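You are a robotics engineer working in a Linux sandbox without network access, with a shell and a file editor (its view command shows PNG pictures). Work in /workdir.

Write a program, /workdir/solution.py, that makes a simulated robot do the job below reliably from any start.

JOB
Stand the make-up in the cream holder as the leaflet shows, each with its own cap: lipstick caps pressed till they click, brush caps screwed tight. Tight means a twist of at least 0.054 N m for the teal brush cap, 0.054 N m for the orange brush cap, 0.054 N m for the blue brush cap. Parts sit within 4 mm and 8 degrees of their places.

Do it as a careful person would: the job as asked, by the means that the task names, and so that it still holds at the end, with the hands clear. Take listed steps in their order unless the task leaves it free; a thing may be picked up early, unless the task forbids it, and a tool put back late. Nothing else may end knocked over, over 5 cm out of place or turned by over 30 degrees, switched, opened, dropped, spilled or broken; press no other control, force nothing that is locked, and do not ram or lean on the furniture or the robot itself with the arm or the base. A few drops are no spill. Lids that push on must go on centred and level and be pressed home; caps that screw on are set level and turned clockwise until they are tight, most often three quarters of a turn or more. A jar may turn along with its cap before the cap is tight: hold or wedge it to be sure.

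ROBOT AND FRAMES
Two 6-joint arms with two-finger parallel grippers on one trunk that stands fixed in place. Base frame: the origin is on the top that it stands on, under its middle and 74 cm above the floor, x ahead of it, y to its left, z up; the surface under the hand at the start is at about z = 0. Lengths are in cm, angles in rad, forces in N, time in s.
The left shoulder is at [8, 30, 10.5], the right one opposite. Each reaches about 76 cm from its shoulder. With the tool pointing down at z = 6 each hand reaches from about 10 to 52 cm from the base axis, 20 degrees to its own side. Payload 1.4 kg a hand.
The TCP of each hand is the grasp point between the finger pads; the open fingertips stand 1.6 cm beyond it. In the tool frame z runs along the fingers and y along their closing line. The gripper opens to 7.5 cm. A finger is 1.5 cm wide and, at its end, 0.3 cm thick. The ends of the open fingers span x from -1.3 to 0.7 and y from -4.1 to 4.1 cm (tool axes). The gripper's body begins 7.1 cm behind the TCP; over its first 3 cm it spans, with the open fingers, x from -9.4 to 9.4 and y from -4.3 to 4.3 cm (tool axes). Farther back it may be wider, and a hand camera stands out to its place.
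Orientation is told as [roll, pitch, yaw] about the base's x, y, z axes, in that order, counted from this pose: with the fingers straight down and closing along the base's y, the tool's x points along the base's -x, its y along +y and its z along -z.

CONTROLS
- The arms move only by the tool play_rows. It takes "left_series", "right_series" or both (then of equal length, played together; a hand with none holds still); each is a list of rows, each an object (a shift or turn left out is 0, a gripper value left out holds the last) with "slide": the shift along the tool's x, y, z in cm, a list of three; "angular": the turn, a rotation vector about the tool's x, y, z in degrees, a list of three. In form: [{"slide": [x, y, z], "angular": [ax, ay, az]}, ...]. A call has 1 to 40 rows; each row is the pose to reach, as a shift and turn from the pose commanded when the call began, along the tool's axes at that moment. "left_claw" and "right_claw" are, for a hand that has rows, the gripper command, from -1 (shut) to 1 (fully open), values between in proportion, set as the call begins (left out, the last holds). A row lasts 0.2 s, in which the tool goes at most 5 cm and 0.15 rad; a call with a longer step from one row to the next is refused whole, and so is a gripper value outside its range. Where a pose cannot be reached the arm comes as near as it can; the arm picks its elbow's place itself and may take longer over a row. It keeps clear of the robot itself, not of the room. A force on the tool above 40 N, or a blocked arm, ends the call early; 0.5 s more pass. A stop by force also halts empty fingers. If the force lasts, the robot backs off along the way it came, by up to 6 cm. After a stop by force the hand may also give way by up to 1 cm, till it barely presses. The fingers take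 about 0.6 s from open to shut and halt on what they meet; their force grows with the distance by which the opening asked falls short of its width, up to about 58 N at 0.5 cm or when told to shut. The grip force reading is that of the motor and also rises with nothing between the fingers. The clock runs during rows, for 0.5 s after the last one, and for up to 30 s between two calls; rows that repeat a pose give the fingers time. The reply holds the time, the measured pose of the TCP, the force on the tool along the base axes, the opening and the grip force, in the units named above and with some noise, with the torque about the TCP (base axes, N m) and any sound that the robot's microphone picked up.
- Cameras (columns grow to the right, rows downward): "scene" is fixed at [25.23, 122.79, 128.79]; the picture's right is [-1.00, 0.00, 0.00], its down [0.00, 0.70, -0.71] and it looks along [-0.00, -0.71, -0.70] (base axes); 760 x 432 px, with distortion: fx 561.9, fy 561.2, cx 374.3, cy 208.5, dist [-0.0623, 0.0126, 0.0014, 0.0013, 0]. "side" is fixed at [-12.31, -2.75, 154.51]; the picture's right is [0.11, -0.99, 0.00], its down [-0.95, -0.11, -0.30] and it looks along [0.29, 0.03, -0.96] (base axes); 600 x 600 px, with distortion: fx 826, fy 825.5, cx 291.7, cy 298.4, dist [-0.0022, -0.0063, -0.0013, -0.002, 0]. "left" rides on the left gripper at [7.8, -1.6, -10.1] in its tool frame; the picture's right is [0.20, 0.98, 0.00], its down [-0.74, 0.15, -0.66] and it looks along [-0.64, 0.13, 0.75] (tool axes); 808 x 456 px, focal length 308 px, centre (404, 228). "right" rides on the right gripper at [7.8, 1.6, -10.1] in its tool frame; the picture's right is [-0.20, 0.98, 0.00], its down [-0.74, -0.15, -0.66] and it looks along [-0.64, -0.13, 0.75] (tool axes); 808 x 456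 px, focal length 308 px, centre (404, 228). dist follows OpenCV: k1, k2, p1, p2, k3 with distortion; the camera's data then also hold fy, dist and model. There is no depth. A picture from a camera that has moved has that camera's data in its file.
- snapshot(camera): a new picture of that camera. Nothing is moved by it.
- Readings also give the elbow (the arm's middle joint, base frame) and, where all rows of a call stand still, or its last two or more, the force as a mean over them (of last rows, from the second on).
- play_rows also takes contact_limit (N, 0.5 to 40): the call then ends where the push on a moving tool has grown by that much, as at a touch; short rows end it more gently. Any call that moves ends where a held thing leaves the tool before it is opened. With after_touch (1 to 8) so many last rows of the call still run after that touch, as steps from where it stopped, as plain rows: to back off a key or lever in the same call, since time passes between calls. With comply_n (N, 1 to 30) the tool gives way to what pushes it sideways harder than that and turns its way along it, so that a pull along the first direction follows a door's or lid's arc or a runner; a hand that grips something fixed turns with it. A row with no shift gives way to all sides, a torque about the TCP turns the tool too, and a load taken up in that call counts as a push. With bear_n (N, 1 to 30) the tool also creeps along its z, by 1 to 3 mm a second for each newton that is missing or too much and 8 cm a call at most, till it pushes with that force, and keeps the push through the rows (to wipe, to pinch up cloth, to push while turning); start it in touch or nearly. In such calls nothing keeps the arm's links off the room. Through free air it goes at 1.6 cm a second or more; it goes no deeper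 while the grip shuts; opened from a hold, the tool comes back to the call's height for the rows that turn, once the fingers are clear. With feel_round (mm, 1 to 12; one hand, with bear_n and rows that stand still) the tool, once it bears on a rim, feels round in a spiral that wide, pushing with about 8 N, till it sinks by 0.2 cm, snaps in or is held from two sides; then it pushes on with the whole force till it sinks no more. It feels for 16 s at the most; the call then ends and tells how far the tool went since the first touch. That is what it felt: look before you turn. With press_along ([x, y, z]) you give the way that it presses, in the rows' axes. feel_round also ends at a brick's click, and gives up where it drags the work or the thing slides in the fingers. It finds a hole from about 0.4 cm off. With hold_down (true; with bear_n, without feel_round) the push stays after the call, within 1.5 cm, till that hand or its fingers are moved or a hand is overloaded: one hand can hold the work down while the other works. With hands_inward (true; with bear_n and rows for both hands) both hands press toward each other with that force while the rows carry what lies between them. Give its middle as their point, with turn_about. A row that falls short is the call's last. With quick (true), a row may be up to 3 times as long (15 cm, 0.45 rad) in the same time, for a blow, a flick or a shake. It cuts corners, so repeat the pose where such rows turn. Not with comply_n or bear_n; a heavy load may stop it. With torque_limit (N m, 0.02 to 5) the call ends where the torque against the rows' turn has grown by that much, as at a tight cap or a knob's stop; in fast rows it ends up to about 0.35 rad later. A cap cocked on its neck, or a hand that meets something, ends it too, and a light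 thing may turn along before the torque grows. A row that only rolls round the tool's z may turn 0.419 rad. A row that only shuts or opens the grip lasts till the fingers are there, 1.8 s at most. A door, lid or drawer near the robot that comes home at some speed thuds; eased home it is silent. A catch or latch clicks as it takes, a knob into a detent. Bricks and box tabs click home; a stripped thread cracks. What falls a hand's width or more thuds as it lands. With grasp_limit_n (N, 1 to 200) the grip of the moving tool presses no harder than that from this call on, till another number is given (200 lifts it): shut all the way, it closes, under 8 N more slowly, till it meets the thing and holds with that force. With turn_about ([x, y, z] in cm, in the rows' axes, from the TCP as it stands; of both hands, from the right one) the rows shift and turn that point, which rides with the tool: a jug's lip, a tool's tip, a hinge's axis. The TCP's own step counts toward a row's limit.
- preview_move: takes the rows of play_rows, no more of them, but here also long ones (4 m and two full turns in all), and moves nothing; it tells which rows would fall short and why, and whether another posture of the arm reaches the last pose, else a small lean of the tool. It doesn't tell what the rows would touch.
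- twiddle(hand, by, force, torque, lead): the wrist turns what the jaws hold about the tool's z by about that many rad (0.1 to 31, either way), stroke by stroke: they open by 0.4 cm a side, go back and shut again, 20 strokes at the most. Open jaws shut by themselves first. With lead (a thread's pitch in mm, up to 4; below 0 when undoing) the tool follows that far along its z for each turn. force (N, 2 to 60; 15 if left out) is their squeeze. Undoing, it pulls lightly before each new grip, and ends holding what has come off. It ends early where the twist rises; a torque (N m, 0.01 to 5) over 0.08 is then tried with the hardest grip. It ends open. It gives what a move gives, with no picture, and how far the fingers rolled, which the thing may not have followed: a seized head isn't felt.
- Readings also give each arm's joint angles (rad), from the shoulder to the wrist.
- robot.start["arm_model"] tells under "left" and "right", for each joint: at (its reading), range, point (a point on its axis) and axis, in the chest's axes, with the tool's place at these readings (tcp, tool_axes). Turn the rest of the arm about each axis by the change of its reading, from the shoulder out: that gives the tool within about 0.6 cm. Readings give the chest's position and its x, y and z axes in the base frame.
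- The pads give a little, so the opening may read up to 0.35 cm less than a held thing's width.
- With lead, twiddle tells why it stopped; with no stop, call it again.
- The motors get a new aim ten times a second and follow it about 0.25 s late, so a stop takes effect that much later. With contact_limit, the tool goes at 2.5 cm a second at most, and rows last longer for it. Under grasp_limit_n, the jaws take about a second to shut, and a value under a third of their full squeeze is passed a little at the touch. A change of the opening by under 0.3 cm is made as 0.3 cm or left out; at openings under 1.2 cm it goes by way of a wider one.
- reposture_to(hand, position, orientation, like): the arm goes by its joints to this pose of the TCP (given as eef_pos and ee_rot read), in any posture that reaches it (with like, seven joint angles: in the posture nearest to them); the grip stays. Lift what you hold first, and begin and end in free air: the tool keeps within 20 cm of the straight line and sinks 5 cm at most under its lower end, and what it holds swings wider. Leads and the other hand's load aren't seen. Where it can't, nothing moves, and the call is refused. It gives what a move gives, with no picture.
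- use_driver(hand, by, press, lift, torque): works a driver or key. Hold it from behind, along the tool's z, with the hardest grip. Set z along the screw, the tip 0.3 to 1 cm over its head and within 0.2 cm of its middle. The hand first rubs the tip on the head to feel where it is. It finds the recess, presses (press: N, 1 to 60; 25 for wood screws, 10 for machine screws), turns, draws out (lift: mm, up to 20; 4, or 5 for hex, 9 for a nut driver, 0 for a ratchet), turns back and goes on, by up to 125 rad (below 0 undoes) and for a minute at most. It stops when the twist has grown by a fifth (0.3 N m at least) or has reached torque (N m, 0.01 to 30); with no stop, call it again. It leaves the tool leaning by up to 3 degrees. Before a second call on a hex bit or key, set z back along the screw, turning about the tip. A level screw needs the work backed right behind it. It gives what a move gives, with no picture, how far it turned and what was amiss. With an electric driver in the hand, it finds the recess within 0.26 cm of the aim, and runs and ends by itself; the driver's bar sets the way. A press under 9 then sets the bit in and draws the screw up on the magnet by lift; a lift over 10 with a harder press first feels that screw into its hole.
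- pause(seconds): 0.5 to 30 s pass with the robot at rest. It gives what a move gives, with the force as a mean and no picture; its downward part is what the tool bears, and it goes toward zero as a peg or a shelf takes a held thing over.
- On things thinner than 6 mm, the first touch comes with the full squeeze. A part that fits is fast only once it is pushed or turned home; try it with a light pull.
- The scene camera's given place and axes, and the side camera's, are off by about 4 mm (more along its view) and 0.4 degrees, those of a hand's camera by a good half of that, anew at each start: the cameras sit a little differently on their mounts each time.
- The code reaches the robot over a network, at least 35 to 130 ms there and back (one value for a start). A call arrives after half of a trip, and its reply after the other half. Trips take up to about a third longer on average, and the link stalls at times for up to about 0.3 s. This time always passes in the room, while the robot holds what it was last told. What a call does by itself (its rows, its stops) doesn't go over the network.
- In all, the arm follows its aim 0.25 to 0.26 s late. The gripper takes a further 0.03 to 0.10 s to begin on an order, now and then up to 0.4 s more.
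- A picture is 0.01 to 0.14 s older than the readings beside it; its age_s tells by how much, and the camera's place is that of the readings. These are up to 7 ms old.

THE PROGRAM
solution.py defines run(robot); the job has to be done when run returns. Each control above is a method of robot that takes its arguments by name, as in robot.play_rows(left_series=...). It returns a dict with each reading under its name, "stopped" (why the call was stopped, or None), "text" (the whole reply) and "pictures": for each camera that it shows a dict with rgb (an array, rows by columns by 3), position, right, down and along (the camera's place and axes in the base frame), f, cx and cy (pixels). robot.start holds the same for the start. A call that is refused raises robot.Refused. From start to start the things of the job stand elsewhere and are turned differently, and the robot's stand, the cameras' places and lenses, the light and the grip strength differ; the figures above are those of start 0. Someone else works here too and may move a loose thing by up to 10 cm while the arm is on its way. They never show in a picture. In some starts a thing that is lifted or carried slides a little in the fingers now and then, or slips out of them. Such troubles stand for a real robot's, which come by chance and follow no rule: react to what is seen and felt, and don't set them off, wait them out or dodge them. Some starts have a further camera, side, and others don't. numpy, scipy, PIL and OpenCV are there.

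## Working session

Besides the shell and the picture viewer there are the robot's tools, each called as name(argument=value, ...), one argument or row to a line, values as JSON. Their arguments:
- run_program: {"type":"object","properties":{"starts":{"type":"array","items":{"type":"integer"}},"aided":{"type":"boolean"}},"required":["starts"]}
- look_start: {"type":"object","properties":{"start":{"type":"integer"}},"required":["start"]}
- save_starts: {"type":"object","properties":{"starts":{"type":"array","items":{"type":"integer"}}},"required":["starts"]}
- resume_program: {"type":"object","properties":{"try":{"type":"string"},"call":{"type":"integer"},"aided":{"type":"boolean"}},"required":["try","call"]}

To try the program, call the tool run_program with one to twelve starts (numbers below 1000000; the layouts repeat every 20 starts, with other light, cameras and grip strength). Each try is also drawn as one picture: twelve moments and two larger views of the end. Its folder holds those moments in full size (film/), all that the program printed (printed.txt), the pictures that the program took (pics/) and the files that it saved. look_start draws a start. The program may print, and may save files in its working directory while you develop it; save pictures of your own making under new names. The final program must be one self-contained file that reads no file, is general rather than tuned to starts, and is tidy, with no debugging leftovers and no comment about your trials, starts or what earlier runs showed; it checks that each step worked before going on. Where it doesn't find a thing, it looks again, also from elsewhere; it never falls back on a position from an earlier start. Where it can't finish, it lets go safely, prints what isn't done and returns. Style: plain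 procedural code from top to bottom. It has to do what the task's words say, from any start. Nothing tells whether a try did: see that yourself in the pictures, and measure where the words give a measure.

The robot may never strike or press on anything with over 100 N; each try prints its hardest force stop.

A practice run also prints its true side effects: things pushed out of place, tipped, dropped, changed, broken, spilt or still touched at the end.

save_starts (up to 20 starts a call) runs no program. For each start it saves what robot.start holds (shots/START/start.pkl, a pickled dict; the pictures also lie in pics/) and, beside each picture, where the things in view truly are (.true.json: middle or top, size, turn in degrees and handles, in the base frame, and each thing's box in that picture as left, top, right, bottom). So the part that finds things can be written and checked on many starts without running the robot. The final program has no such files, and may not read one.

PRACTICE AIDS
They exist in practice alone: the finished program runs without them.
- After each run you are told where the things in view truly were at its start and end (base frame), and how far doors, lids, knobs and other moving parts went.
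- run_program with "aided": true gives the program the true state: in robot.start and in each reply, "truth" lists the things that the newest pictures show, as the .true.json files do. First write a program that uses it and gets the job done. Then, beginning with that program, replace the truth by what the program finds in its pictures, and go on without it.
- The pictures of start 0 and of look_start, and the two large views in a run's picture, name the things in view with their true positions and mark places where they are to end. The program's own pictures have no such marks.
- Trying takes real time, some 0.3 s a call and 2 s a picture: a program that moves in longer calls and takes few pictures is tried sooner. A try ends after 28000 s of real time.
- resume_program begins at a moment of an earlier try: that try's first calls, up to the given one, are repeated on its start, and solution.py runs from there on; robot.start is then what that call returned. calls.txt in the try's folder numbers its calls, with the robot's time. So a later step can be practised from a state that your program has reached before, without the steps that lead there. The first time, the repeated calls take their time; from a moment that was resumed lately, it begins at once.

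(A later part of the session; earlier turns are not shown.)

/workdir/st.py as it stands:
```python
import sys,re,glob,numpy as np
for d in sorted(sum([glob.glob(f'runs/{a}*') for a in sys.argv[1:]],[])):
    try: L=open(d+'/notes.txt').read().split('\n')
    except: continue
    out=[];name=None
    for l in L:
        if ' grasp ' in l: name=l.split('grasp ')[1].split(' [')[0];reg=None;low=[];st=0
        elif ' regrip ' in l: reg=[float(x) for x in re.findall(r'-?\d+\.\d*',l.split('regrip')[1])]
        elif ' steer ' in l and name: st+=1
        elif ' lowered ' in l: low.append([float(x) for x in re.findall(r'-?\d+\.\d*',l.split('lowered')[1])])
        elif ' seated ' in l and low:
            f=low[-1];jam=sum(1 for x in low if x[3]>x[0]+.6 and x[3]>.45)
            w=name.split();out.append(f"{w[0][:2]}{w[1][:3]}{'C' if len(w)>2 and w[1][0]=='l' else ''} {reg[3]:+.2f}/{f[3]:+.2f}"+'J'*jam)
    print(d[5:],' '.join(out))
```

```bash
cd /workdir; python st.py 017 018; awk '/grasp orange bottle/{f=1} f' runs/018_start8/notes.txt | awk '/grasp teal brush/{exit} 1' | grep -v "steer\|look" | cut -c1-150 | head -50;  awk '/grasp orange bottle/{f=1} f' runs/018_start8/notes.txt | head -30 | cut -c1-150
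```

```text
017_start10 tebot -0.11/-0.16 blbot -0.10/-0.09 orbot +0.11/-0.06 tebru -0.17/-0.00 blbru -0.34/+0.11 orbru -0.05/+0.27 relip +0.09/-0.21 pilip +0.06/+0.01 pulip +0.22/-0.19 relipC -0.03/-0.15 pilipC -0.04/-0.13 pulipC -0.17/-0.19
017_start11 tebot -0.10/-0.19 blbot +0.20/-0.05 orbot +0.18/-0.31J tebru -0.04/-0.04 blbru -0.00/+0.01 orbru -0.10/+0.09 relip +0.06/-0.07 pilip -0.25/+0.14 pulip +0.29/-0.11 relipC +0.01/-0.13 pilipC -0.02/-0.04 pulipC +0.07/-0.13
017_start3 tebot -0.30/+0.22J blbot -0.28/-0.08 orbot +0.22/-0.38J tebru -0.12/+0.07 blbru -0.27/+0.00 orbru -0.18/+0.03 relip -0.00/+0.00 pilip +0.43/-0.13 pulip +0.01/-0.13 relipC -0.01/-0.21 pilipC -0.04/-0.19 pulipC +0.03/-0.10
017_start4 tebot -0.25/-0.16 blbot +0.12/-0.19 orbot +0.02/-0.06 tebru -0.12/-0.03 blbru -0.09/+0.02 orbru -0.11/-0.04 relip -0.14/-0.10 pilip +0.35/-0.07 pulip +0.02/+0.09 relipC -0.16/-0.17 pilipC -0.09/-0.14 pulipC -0.17/-0.15
017_start5 tebot -0.17/-0.10 blbot -0.07/-0.06 orbot -0.14/-0.14 tebru -0.35/-0.02 blbru -0.27/-0.02 orbru -0.22/+0.06 relip +0.00/-0.12 pilip -0.02/+0.10 pulip +0.25/-0.13 relipC -0.00/-0.20 pilipC -0.04/-0.18 pulipC -0.13/-0.52
017_start6 tebot -0.09/-0.06 blbot -0.02/-0.09 orbot +0.23/-0.25 tebru -0.10/+0.00 blbru +0.02/-0.02 orbru -0.23/+0.21 relip +0.14/-0.14 pilip +0.11/+0.01 pulip +0.26/-0.10 relipC -0.12/-0.17 pilipC -0.05/-0.17 pulipC +0.09/-0.11
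017_start8 
017_start9 tebot -0.25/-0.06 blbot -0.22/-0.13 orbot -0.14/-0.13 tebru +0.07/-0.12 blbru -0.29/+0.05 orbru -0.23/-0.24J relip -0.01/-0.13 pilip +0.26/-0.01 pulip +0.19/-0.13 relipC +0.13/-0.30 pilipC -0.10/-0.12 pulipC -0.14/-0.12
018_start11 tebot -0.18/+0.14 blbot +0.28/-0.26 orbot +0.15/-0.07J tebru -0.20/-0.02 blbru -0.09/+0.09 orbru -0.21/+0.17 relip +0.09/-0.12 pilip +0.13/+0.16J pulip +0.15/+0.03 relipC -0.02/-0.15 pilipC -0.13/-0.13 pulipC -0.08/-0.11
018_start12 tebot +0.11/-0.32 blbot -0.37/+0.29J orbot +0.33/-0.16J tebru -0.05/+0.02 blbru +0.02/+0.02 orbru -0.10/+0.04 relip +0.07/-0.24 pilip +0.23/+0.04 pulip -0.06/+0.09 relipC +0.06/-0.14 pilipC -0.10/-0.12 pulipC -0.12/-0.16
018_start13 tebot -0.08/-0.23 blbot -0.32/-0.11 orbot +0.25/+0.04JJ tebru -0.08/-0.07 blbru -0.21/-0.05 orbru -0.33/-0.08JJJJJJJJJJJ relip -0.05/-0.16 pilip +0.09/-0.02 pulip +0.20/-0.15 relipC +0.04/-0.15 pilipC +0.02/-0.11 pulipC -0.00/-0.16
018_start14 tebot -0.01/-0.27 blbot -0.08/-0.11 orbot +0.23/+0.42 tebru -0.23/-0.02 blbru -0.11/+0.13 orbru -0.31/+0.09 relip +0.07/-0.17 pilip +0.34/-0.06 pulip +0.25/-0.08 relipC +0.00/-0.14 pilipC -0.02/-0.15 pulipC -0.07/-0.13
018_start15 tebot -0.14/-0.17 blbot -0.31/-0.08 orbot +0.02/-0.18 tebru -0.20/+0.04 blbru -0.24/+0.05 orbru +0.03/+0.28 relip -0.07/-0.07 pilip +0.21/-0.01 pulip -0.16/+0.21 relipC +0.03/-0.19 pilipC +0.03/-0.13 pulipC -0.20/-0.05
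018_start16 tebot -0.33/-0.09 blbot -0.20/-0.03 orbot +0.31/-0.08 tebru -0.29/+0.07 blbru -0.24/+0.02 orbru -0.19/+0.03 relip +0.09/-0.08 pilip +0.08/+0.01 pulip +0.02/-0.05 relipC +0.08/-0.24 pilipC -0.11/-0.20 pulipC -0.03/-0.08
018_start17 tebot +0.19/-0.38 blbot -0.18/-0.07JJJ orbot -0.06/-0.18 tebru +0.20/-0.13 blbru -0.28/+0.07 orbru -0.22/+0.14 relip +0.19/-0.32 pilip +0.08/+0.05 pulip +0.22/-0.14 relipC +0.08/-0.19 pilipC -0.02/-0.12 pulipC -0.27/-0.13
018_start18 tebot +0.10/-0.25 blbot +0.12/-0.10 orbot +0.32/-0.37J tebru -0.12/-0.04 blbru -0.17/+0.02 orbru -0.25/+0.08 relip -0.13/-0.04 pilip +0.24/-0.05 pulip +0.05/+0.01 relipC -0.19/-0.16 pilipC -0.05/-0.20 pulipC -0.11/-0.17
018_start8 tebot +0.14/+0.09 blbot -0.13/-0.05 orbot -0.09/+0.40JJJJJJJJJJJJ tebru -0.22/+0.10 blbru -0.14/-0.02 orbru -0.12/-0.10 relip -0.11/-0.03 pilip -0.17/+0.19 pulip +0.03/-0.03 relipC -0.07/-0.16 pilipC -0.12/-0.17 pulipC -0.14/-0.18
[73] grasp orange bottle [ 0.4  2.9 12. ]
[84] grip F[0.4, 0.3, 2.0] M[0.0, 0.05, -0.04] w1.85 g16.6
[85] regrip 0.6633663366336634 [ 0.17 -0.04 -0.09]
[97] lowered 0.99 [-0.01 -0.02  1.44] lean 0.3 F[-1.2, 2.7, 1.5] M[0.02, -0.04, 0.03] w1.85 g16.6
[99] lowered -0.16 [-0.09 -0.03  1.45] lean 1.3 F[-0.2, -0.5, 7.1] M[0.17, 0.08, -0.01] w1.85 g16.3
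[99] touch [ 0.1  -0.03 -0.23]
[109] lowered 1.03 [-0.09  0.05  1.44] lean 0.1 F[-0.6, -1.7, 3.9] M[0.1, 0.07, 0.02] w1.85 g16.8
[109] touch [ 0.1  -0.03 -0.24]
[113] lowered 1.37 [-0.16  0.09  1.43] lean 0.3 F[0.9, -1.6, 1.9] M[0.03, 0.02, 0.0] w1.85 g16.0
[115] lowered 0.04 [-0.19  0.08  1.42] lean 1.0 F[0.7, 0.2, 8.5] M[0.1, 0.1, 0.03] w1.85 g16.5
[115] touch [ 0.11 -0.03 -0.27]
[121] lowered 1.18 [-0.42 -0.05  1.41] lean 0.2 F[-0.2, -1.0, 2.5] M[0.01, 0.01, 0.0] w1.85 g16.7
[123] lowered 0.04 [-0.44 -0.05  1.39] lean 1.4 F[0.6, -0.8, 8.7] M[0.03, 0.04, 0.0] w1.85 g16.9
[123] touch [ 0.13 -0.04 -0.31]
[129] lowered 0.84 [ 0.07 -0.01  1.46] lean 0.3 F[1.5, -1.5, 4.4] M[0.13, 0.08, 0.04] w1.85 g16.2
[129] touch [ 0.09 -0.03 -0.22]
[137] lowered 1.29 [-0.23 -0.1   1.25] lean 0.0 F[1.2, -1.6, 2.9] M[0.03, 0.01, 0.03] w1.85 g16.7
[139] lowered -0.16 [-0.25 -0.12  1.23] lean 1.2 F[0.2, -0.4, 7.9] M[0.0, 0.04, 0.06] w1.85 g16.5
[139] touch [ 0.21 -0.06 -0.5 ]
[147] lowered 1.08 [-0.21  0.11  1.43] lean 0.3 F[0.1, -1.6, 4.2] M[0.09, 0.08, 0.03] w1.85 g16.5
[147] touch [ 0.11 -0.03 -0.26]
[148] TROUBLE fit_in it does not go into its place
[158] lowered 1.16 [-0.24 -0.09  1.25] lean 0.2 F[1.9, -2.4, 2.0] M[-0.03, 0.06, 0.01] w1.85 g16.6
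[160] lowered -0.35 [-0.24 -0.12  1.2 ] lean 1.4 F[1.8, -1.5, 6.7] M[-0.02, 0.11, 0.06] w1.85 g16.7
[160] touch [ 0.22 -0.07 -0.53]
[166] lowered 0.96 [-0.31 -0.04  1.29] lean 0.4 F[1.4, -0.4, 2.1] M[0.01, -0.01, -0.01] w1.85 g16.0
[166] touch [ 0.18 -0.05 -0.42]
[174] lowered 1.15 [-0.29 -0.06  1.29] lean 0.3 F[1.1, -0.6, 2.4] M[-0.03, -0.03, 0.0] w1.85 g16.2
[176] lowered 0.04 [-0.28 -0.09  1.25] lean 1.0 F[-0.5, 4.1, 3.8] M[0.03, 0.06, 0.01] w1.85 g16.4
[176] touch [ 0.2  -0.06 -0.47]
[184] lowered 0.89 [-0.54 -0.1   1.37] lean 0.4 F[1.7, -2.3, 5.0] M[0.03, 0.0, -0.02] w1.85 g15.6
[184] touch [ 0.14 -0.04 -0.33]
[190] lowered 0.96 [-0.02 -0.02  1.43] lean 0.2 F[1.1, -1.4, 3.6] M[0.11, 0.08, -0.01] w1.85 g16.4
[190] touch [ 0.11 -0.03 -0.25]
[196] lowered 1.03 [-0.24 -0.12  1.21] lean 0.0 F[1.5, -0.9, 4.4] M[-0.01, -0.04, 0.02] w1.85 g16.3
[198] lowered -0.17 [-0.25 -0.13  1.19] lean 1.2 F[0.5, -1.1, 8.4] M[-0.01, 0.1, 0.07] w1.85 g16.5
[198] touch [ 0.23 -0.07 -0.54]
[206] lowered 0.93 [-0.45  0.15  1.44] lean 0.5 F[0.7, -1.2, 3.6] M[0.1, 0.05, 0.0] w1.85 g16.1
[206] touch [ 0.1  -0.03 -0.24]
[207] TROUBLE fit_in it does not go into its place
[217] lowered 1.21 [ 0.03 -0.03  1.43] lean 0.0 F[-0.1, -1.2, 3.5] M[0.1, -0.02, -0.02] w1.85 g16.2
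[219] lowered -0.17 [-0.13 -0.04  1.41] lean 1.4 F[0.0, -0.7, 6.3] M[0.17, 0.09, 0.0] w1.85 g16.5
[219] touch [ 0.12 -0.04 -0.28]
[227] lowered 1.07 [-0.35 -0.06  1.22] lean 0.2 F[1.7, -1.4, 2.0] M[-0.06, 0.0, 0.0] w1.85 g17.2
[229] lowered -0.15 [-0.32 -0.12  0.81] lean 0.9 F[0.7, -2.4, 3.8] M[0.11, 0.05, 0.12] w1.85 g17.0
[229] touch [ 0.44 -0.13 -1.02]
[235] lowered 1.06 [-0.74 -0.06  1.28] lean 0.6 F[-0.2, -1.4, 6.0] M[0.01, 0.08, -0.01] w1.85 g16.6
[235] touch [ 0.2  -0.06 -0.46]
[243] lowered 1.29 [-0.41 -0.05  1.16] lean 0.1 F[0.2, -0.3, 0.6] M[-0.02, 0.01, 0.03] w1.85 g16.2
[245] lowered -0.06 [-0.36 -0.11  0.27] lean 0.2 F[0.5, -1.3, 1.7] M[0.09, -0.03, 0.11] w1.85 g16.4
[73] grasp orange bottle [ 0.4  2.9 12. ]
[75]    look l [-0.19 -0.1   0.19] [-0.2  0.1 -0.5] orbot:0.65
[77]    look l [-0.02 -0.04  0.01] [-0.  -0.  -0.2] orbot:0.65
[77] steer [ 0.1   0.18 -0.04] 0.4
[79]    look l [ 0.05 -0.06  0.06] [-0.2 -0.2 -0. ] orbot:0.74
[79] steer [ 0.1   0.14 -0.47] 5.7
[81]    look l [ 0.08 -0.13 -0.01] [-0.2 -0.1  0.2] orbot:0.65 pulip:0.51
[81] steer [-0.04 -0.12  0.24] 5.8
[83]    look l [ 0.02 -0.01 -0.  ] [-0.  -0.   0.1] orbot:0.56 pulip:0.53
[83] steer [-0.1  -0.06 -0.12] 0.8
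[84] grip F[0.4, 0.3, 2.0] M[0.0, 0.05, -0.04] w1.85 g16.6
[85] regrip 0.6633663366336634 [ 0.17 -0.04 -0.09]
[87]    look l [0.01 0.03 0.04] [ 0.  -0.   0.2] orbot:0.73 pilip:0.85 pulip:0.54
[89]    look l [ 0.24  0.26 -0.26] [ 0.7 -0.   0.2] hohol:0.95 tebru:0.98 blbot:1.00 orbot:0.67
[91]    look l [-0.06 -0.01 -0.03] [ 0.  -0.  -0.1] hohol:0.93 blbot:1.00 orbot:0.71
[91] steer [-0.06 -0.13  0.41] 1.1
[93]    look l [-0.01 -0.02  0.02] [-0.1  0.  -0. ] hohol:0.92 blbot:1.00 orbot:0.77
[93] steer [ 0.11  0.21 -0.4 ] 0.6
[95]    look l [ 0.02  0.01 -0.01] [ 0. -0.  0.] hohol:0.93 blbot:0.99 orbot:0.76
[95] steer [-0.   -0.01  0.11] 0.2
[97]    look l [ 0.03 -0.01  0.05] [-0. -0.  0.] hohol:0.92 blbot:1.00 orbot:0.68
[97] lowered 0.99 [-0.01 -0.02  1.44] lean 0.3 F[-1.2, 2.7, 1.5] M[0.02, -0.04, 0.03] w1.85 g16.6
[99]    look l [0.03 0.02 0.06] [-0. -0.  0.] hohol:0.92 blbot:0.99 orbot:0.74
[99] lowered -0.16 [-0.09 -0.03  1.45] lean 1.3 F[-0.2, -0.5, 7.1] M[0.17, 0.08, -0.01] w1.85 g16.3
[99] touch [ 0.1  -0.03 -0.23]
[101]    look l [-0.    0.03 -0.1 ] [0.1 0.1 0. ] hohol:0.92 blbot:1.00 orbot:0.74
[101] steer [ 0.01 -0.11 -0.38] 0.6
[103]    look l [ 0.02 -0.02  0.  ] [-0.1 -0.   0. ] hohol:0.93 blbot:1.00 orbot:0.73
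[103] steer [ 0.04 -0.12  0.29] 0.3
[105]    look l [ 0.15  0.06 -0.01] [ 0.  -0.1  0.2] hohol:0.93 blbot:1.00 orbot:0.72
```

```bash
cd /workdir && python rp.py 018_start8 83 95 99 115 123 139 229 245 87 >/dev/null; cp v/a.png v/b.png;  awk '/grasp orange brush/{f=1} f' runs/018_start13/notes.txt | awk '/stroke/{exit} 1' | grep -v "steer\|look" | cut -c1-150 | head -40
```

```text
[349] grasp orange brush cap [ 0.1 17.4 12. ]
[356] grip F[-0.5, 0.2, 0.1] M[0.03, 0.01, -0.01] w1.78 g16.9
[357] regrip 1.0 [-0.08  0.02 -0.33]
[365] lowered 4.27 [-0.1  -0.18  4.11] lean 2.4 F[0.6, 0.7, 0.2] M[-0.01, 0.0, -0.01] w1.78 g17.2
[367] lowered 2.51 [-0.07 -0.17  2.64] lean 2.0 F[1.5, 1.6, 0.6] M[-0.02, -0.01, -0.02] w1.78 g16.7
[369] lowered 1.04 [0.09 0.07 1.3 ] lean 1.7 F[0.8, 0.1, 1.1] M[0.0, -0.01, 0.01] w1.78 g16.9
[371] lowered -0.3 [0.5  0.08 0.52] lean 3.4 F[0.3, -0.4, 2.7] M[-0.03, -0.02, 0.01] w1.78 g16.1
[379] lowered 4.26 [ 0.2  -0.11  4.08] lean 3.3 F[-2.2, 0.0, -1.1] M[-0.05, 0.0, -0.05] w1.78 g16.5
[381] lowered 2.48 [ 0.09 -0.23  2.69] lean 3.2 F[-0.3, 0.0, -1.6] M[-0.01, 0.07, 0.03] w1.78 g16.4
[383] lowered 1.09 [ 0.17 -0.19  2.33] lean 4.1 F[0.0, 0.9, 7.0] M[-0.04, -0.02, 0.0] w1.78 g17.0
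[391] lowered 4.28 [ 0.16 -0.05  4.15] lean 2.4 F[1.1, 0.7, 0.0] M[0.02, 0.0, 0.02] w1.78 g16.4
[393] lowered 2.55 [-0.05  0.04  2.69] lean 2.9 F[0.8, 0.7, -0.1] M[-0.01, 0.02, 0.04] w1.78 g16.2
[395] lowered 1.09 [0.29 0.14 2.32] lean 4.0 F[2.2, -0.1, 4.7] M[-0.05, 0.06, 0.02] w1.78 g17.5
[401] lowered 4.21 [ 0.07 -0.19  4.54] lean 4.1 F[0.0, 0.2, 0.1] M[-0.03, 0.0, -0.02] w1.78 g16.9
[403] lowered 2.94 [-0.01 -0.37  2.92] lean 3.5 F[0.1, 0.1, 0.0] M[-0.03, 0.01, -0.01] w1.78 g16.2
[405] lowered 1.32 [-0.76 -0.66  1.64] lean 1.2 F[1.0, 0.9, 5.0] M[-0.04, 0.01, 0.01] w1.78 g16.4
[407] lowered 0.04 [-1.45 -0.74  2.05] lean 5.9 F[0.1, -0.2, 9.8] M[0.12, 0.01, 0.04] w1.78 g16.6
[413] lowered 4.21 [ 0.37 -0.03  4.21] lean 3.1 F[0.1, 0.6, 1.0] M[-0.02, 0.03, 0.01] w1.78 g16.1
[415] lowered 2.61 [ 0.29 -0.01  2.55] lean 3.3 F[-0.6, 0.5, -0.2] M[-0.06, 0.02, 0.01] w1.78 g16.4
[417] lowered 0.95 [ 0.19 -0.04  1.94] lean 8.4 F[-0.1, -1.1, 2.7] M[-0.01, 0.04, -0.01] w1.78 g16.4
[425] lowered 4.27 [ 0.25 -0.38  4.41] lean 3.6 F[-0.1, 0.5, -0.2] M[0.03, 0.04, -0.01] w1.78 g16.4
[427] lowered 2.81 [ 0.14 -0.39  2.87] lean 3.5 F[0.3, -0.7, 0.1] M[-0.03, 0.05, 0.02] w1.78 g17.2
[429] lowered 1.27 [-0.68 -0.74  2.39] lean 6.0 F[0.7, 0.0, 4.8] M[-0.07, 0.02, 0.0] w1.78 g16.3
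[441] lowered 4.13 [ 0.09 -0.03  4.23] lean 3.5 F[0.3, 0.0, 0.2] M[-0.03, 0.02, 0.0] w1.78 g17.0
[443] lowered 2.63 [-0.02  0.14  2.8 ] lean 3.8 F[0.0, 0.1, -0.1] M[0.03, 0.01, 0.0] w1.78 g16.4
[445] lowered 1.2 [-0.8  -0.14  2.43] lean 5.3 F[0.4, 0.7, 3.3] M[-0.02, 0.0, -0.01] w1.78 g17.0
[446] TROUBLE fit_in it does not go into its place
[456] lowered 4.19 [ 0.18 -0.14  4.26] lean 3.1 F[0.3, 0.7, 0.2] M[-0.03, 0.01, 0.03] w1.78 g17.4
[458] lowered 2.66 [ 0.12 -0.05  2.73] lean 3.3 F[-0.5, 1.4, 0.2] M[0.0, 0.02, 0.0] w1.78 g16.9
[460] lowered 1.13 [-0.79 -0.3   2.4 ] lean 5.4 F[0.1, 0.6, 3.3] M[-0.01, 0.01, -0.03] w1.78 g17.0
[466] lowered 4.2 [ 0.24 -0.16  4.17] lean 3.2 F[0.3, 0.3, 0.8] M[0.02, 0.0, 0.0] w1.78 g16.7
[468] lowered 2.57 [ 0.15 -0.12  2.8 ] lean 3.3 F[0.3, 1.1, -0.2] M[-0.04, -0.02, 0.0] w1.78 g16.9
[470] lowered 1.2 [-0.74 -0.44  2.56] lean 7.2 F[0.7, 0.0, 2.9] M[0.0, 0.01, -0.01] w1.8 g18.1
[478] lowered 4.15 [ 0.16 -0.24  4.37] lean 3.4 F[-0.5, 0.1, -0.1] M[-0.05, 0.02, 0.0] w1.8 g17.4
[480] lowered 2.77 [ 0.12 -0.16  2.87] lean 3.4 F[-0.4, 0.8, -0.2] M[-0.02, 0.0, 0.01] w1.8 g17.7
[482] lowered 1.27 [ 0.04 -0.15  1.36] lean 3.3 F[0.1, -0.4, 0.4] M[-0.01, 0.01, 0.0] w1.8 g17.5
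[484] lowered -0.24 [-0.04 -0.18  0.58] lean 8.1 F[-3.0, -1.3, 5.3] M[-0.06, 0.02, -0.03] w1.8 g17.5
[492] lowered 4.09 [ 0.02 -0.22  4.4 ] lean 3.5 F[1.2, 0.1, -0.3] M[0.0, 0.01, -0.01] w1.8 g17.9
[494] lowered 2.8 [-0.07 -0.2   2.75] lean 3.1 F[0.2, 0.8, -0.3] M[0.0, 0.04, -0.01] w1.8 g18.2
[496] lowered 1.15 [-0.73 -0.47  2.33] lean 4.8 F[0.6, -0.3, 1.3] M[0.02, 0.01, 0.03] w1.8 g17.8
```

View /workdir/v/b.png

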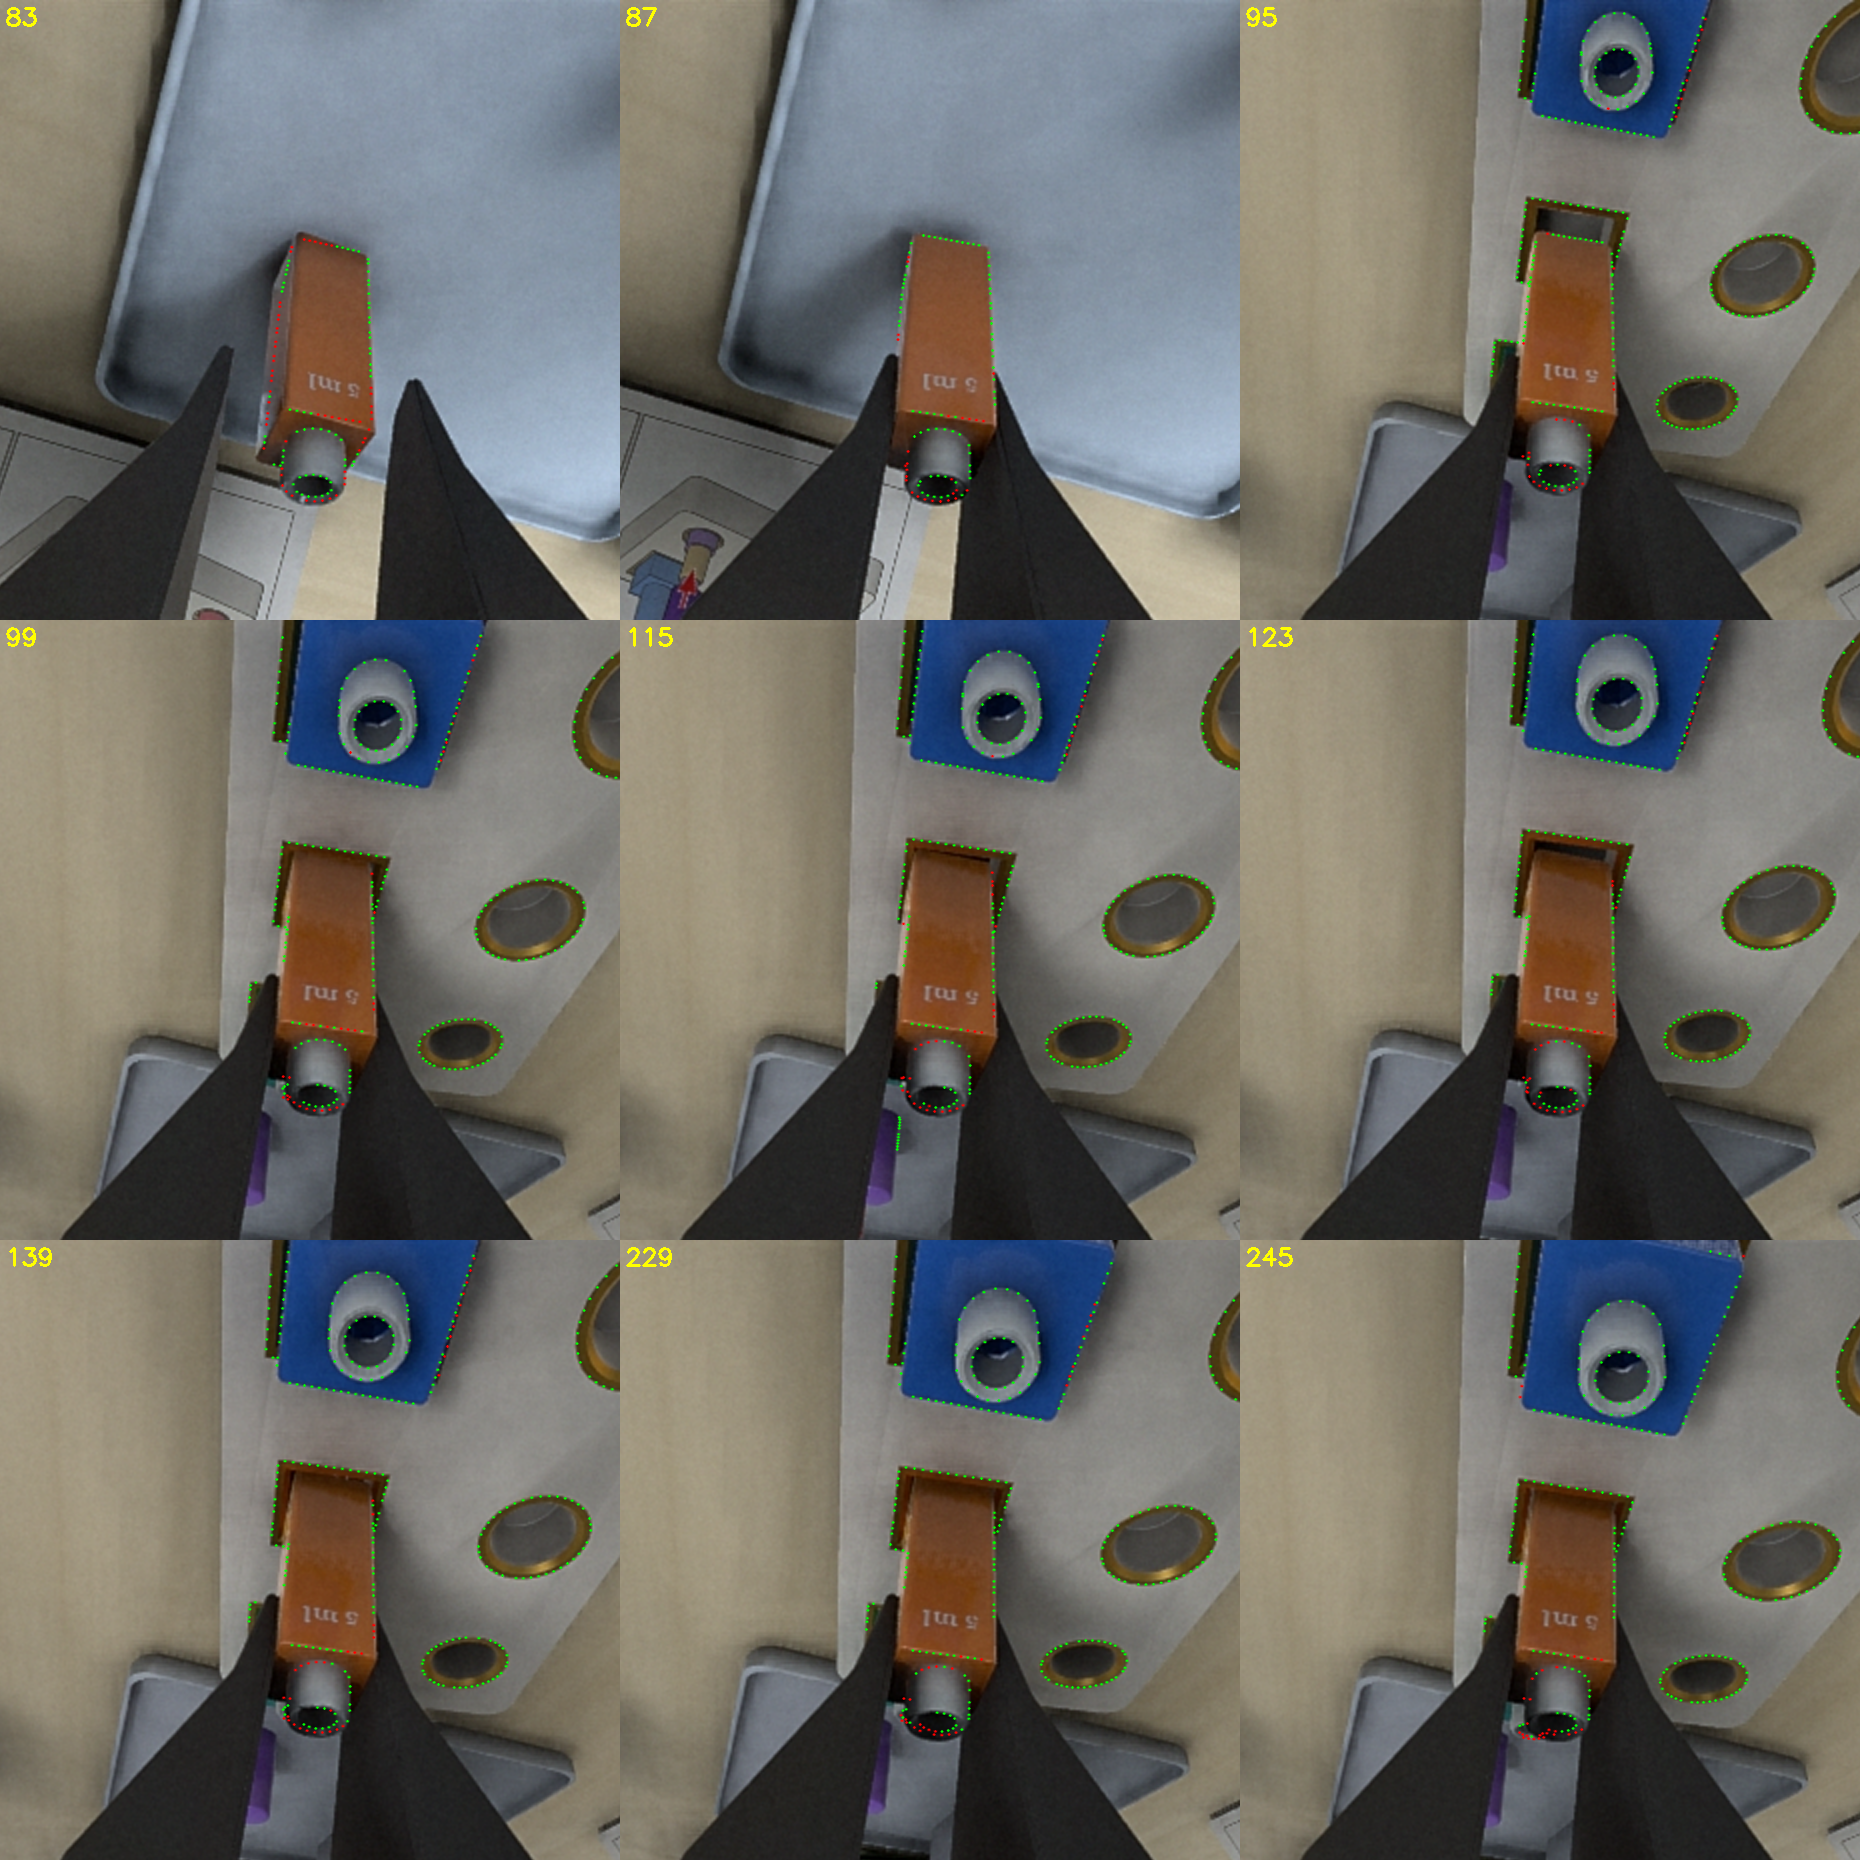

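```bash
cd /workdir && python rp.py 018_start13 363 369 371 381 383 395 407 429 484 >/dev/null;  awk '/grasp orange brush/{f=1} f' runs/018_start13/notes.txt | awk '/stroke/{exit} 1' | sed -n '8,30p' | cut -c1-170
```

```text
[357] regrip 1.0 [-0.08  0.02 -0.33]
[359]    look r [ 0.03 -0.07  0.04] [-0.1 -0.1 -0.1] hohol:0.99 tebot:0.88 tebru:0.84 orbot:0.79 orbru:1.00
[361]    look r [-0.02  0.06 -0.06] [-0. -0. -0.] hohol:0.93 tebot:0.91 orbot:0.76 orbru:1.00 relip:0.82 pilip:0.90 pulip:0.71
[363]    look r [-0.03 -0.01 -0.01] [-0.   0.   0.1] hohol:0.93 tebot:0.87 orbot:0.75 orbru:1.00 relip:0.83 pilip:0.87 pulip:0.72
[363] steer [ 0.05 -0.03 -0.08] 0.4
[365]    look r [-0.04 -0.01  0.01] [ 0. -0.  0.] hohol:0.94 orbot:0.73 orbru:1.00 relip:0.81 pilip:0.83 pulip:0.68
[365] lowered 4.27 [-0.1  -0.18  4.11] lean 2.4 F[0.6, 0.7, 0.2] M[-0.01, 0.0, -0.01] w1.78 g17.2
[367]    look r [-0.01  0.   -0.02] [-0. -0.  0.] hohol:0.96 blbru:0.75 orbot:0.67 orbru:1.00 relip:0.80 pilip:0.93 pulip:0.72
[367] lowered 2.51 [-0.07 -0.17  2.64] lean 2.0 F[1.5, 1.6, 0.6] M[-0.02, -0.01, -0.02] w1.78 g16.7
[369]    look r [ 0.07 -0.06  0.01] [ 0.  -0.1 -0.1] hohol:0.94 blbru:0.76 orbot:0.77 orbru:1.00 relip:0.73 pilip:0.93 pulip:0.81
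[369] lowered 1.04 [0.09 0.07 1.3 ] lean 1.7 F[0.8, 0.1, 1.1] M[0.0, -0.01, 0.01] w1.78 g16.9
[371]    look r [-0.04  0.01  0.02] [0.1 0.  0. ] hohol:0.95 blbru:0.76 orbot:0.70 orbru:0.81 relip:0.74 pilip:0.85 pulip:0.74
[371] lowered -0.3 [0.5  0.08 0.52] lean 3.4 F[0.3, -0.4, 2.7] M[-0.03, -0.02, 0.01] w1.78 g16.1
[373]    look r [-0.01  0.02 -0.01] [0.1 0.  0. ] hohol:0.87 tebot:0.63 orbot:0.00 orbru:0.61 relip:0.82 pilip:0.83 pulip:0.73
[373] steer [ 0.39  0.15 -0.69] 0.5
[375]    look r [ 0.03 -0.   -0.03] [-0.  -0.1  0. ] hohol:0.90 tebot:0.46 orbot:0.00 orbru:0.50 relip:0.80 pilip:0.91 pulip:0.70
[375] steer [ 0.11 -0.03  0.23] 0.3
[377]    look r [ 0.05 -0.05  0.02] [ 0.1 -0.1 -0.1] hohol:0.88 tebot:0.51 orbot:0.00 orbru:0.57 relip:0.82 pilip:0.88 pulip:0.68
[377] steer [ 0.01  0.05 -0.07] 0.2
[379]    look r [-0.02 -0.01 -0.03] [-0.   0.   0.1] hohol:0.87 orbot:0.00 orbru:0.46 relip:0.83 pilip:0.91 pulip:0.80
[379] lowered 4.26 [ 0.2  -0.11  4.08] lean 3.3 F[-2.2, 0.0, -1.1] M[-0.05, 0.0, -0.05] w1.78 g16.5
[381]    look r [-0.05  0.03 -0.01] [0.  0.  0.1] hohol:0.93 orbot:0.00 orbru:0.48 relip:0.79 pilip:0.89 pulip:0.76
[381] lowered 2.48 [ 0.09 -0.23  2.69] lean 3.2 F[-0.3, 0.0, -1.6] M[-0.01, 0.07, 0.03] w1.78 g16.4
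```

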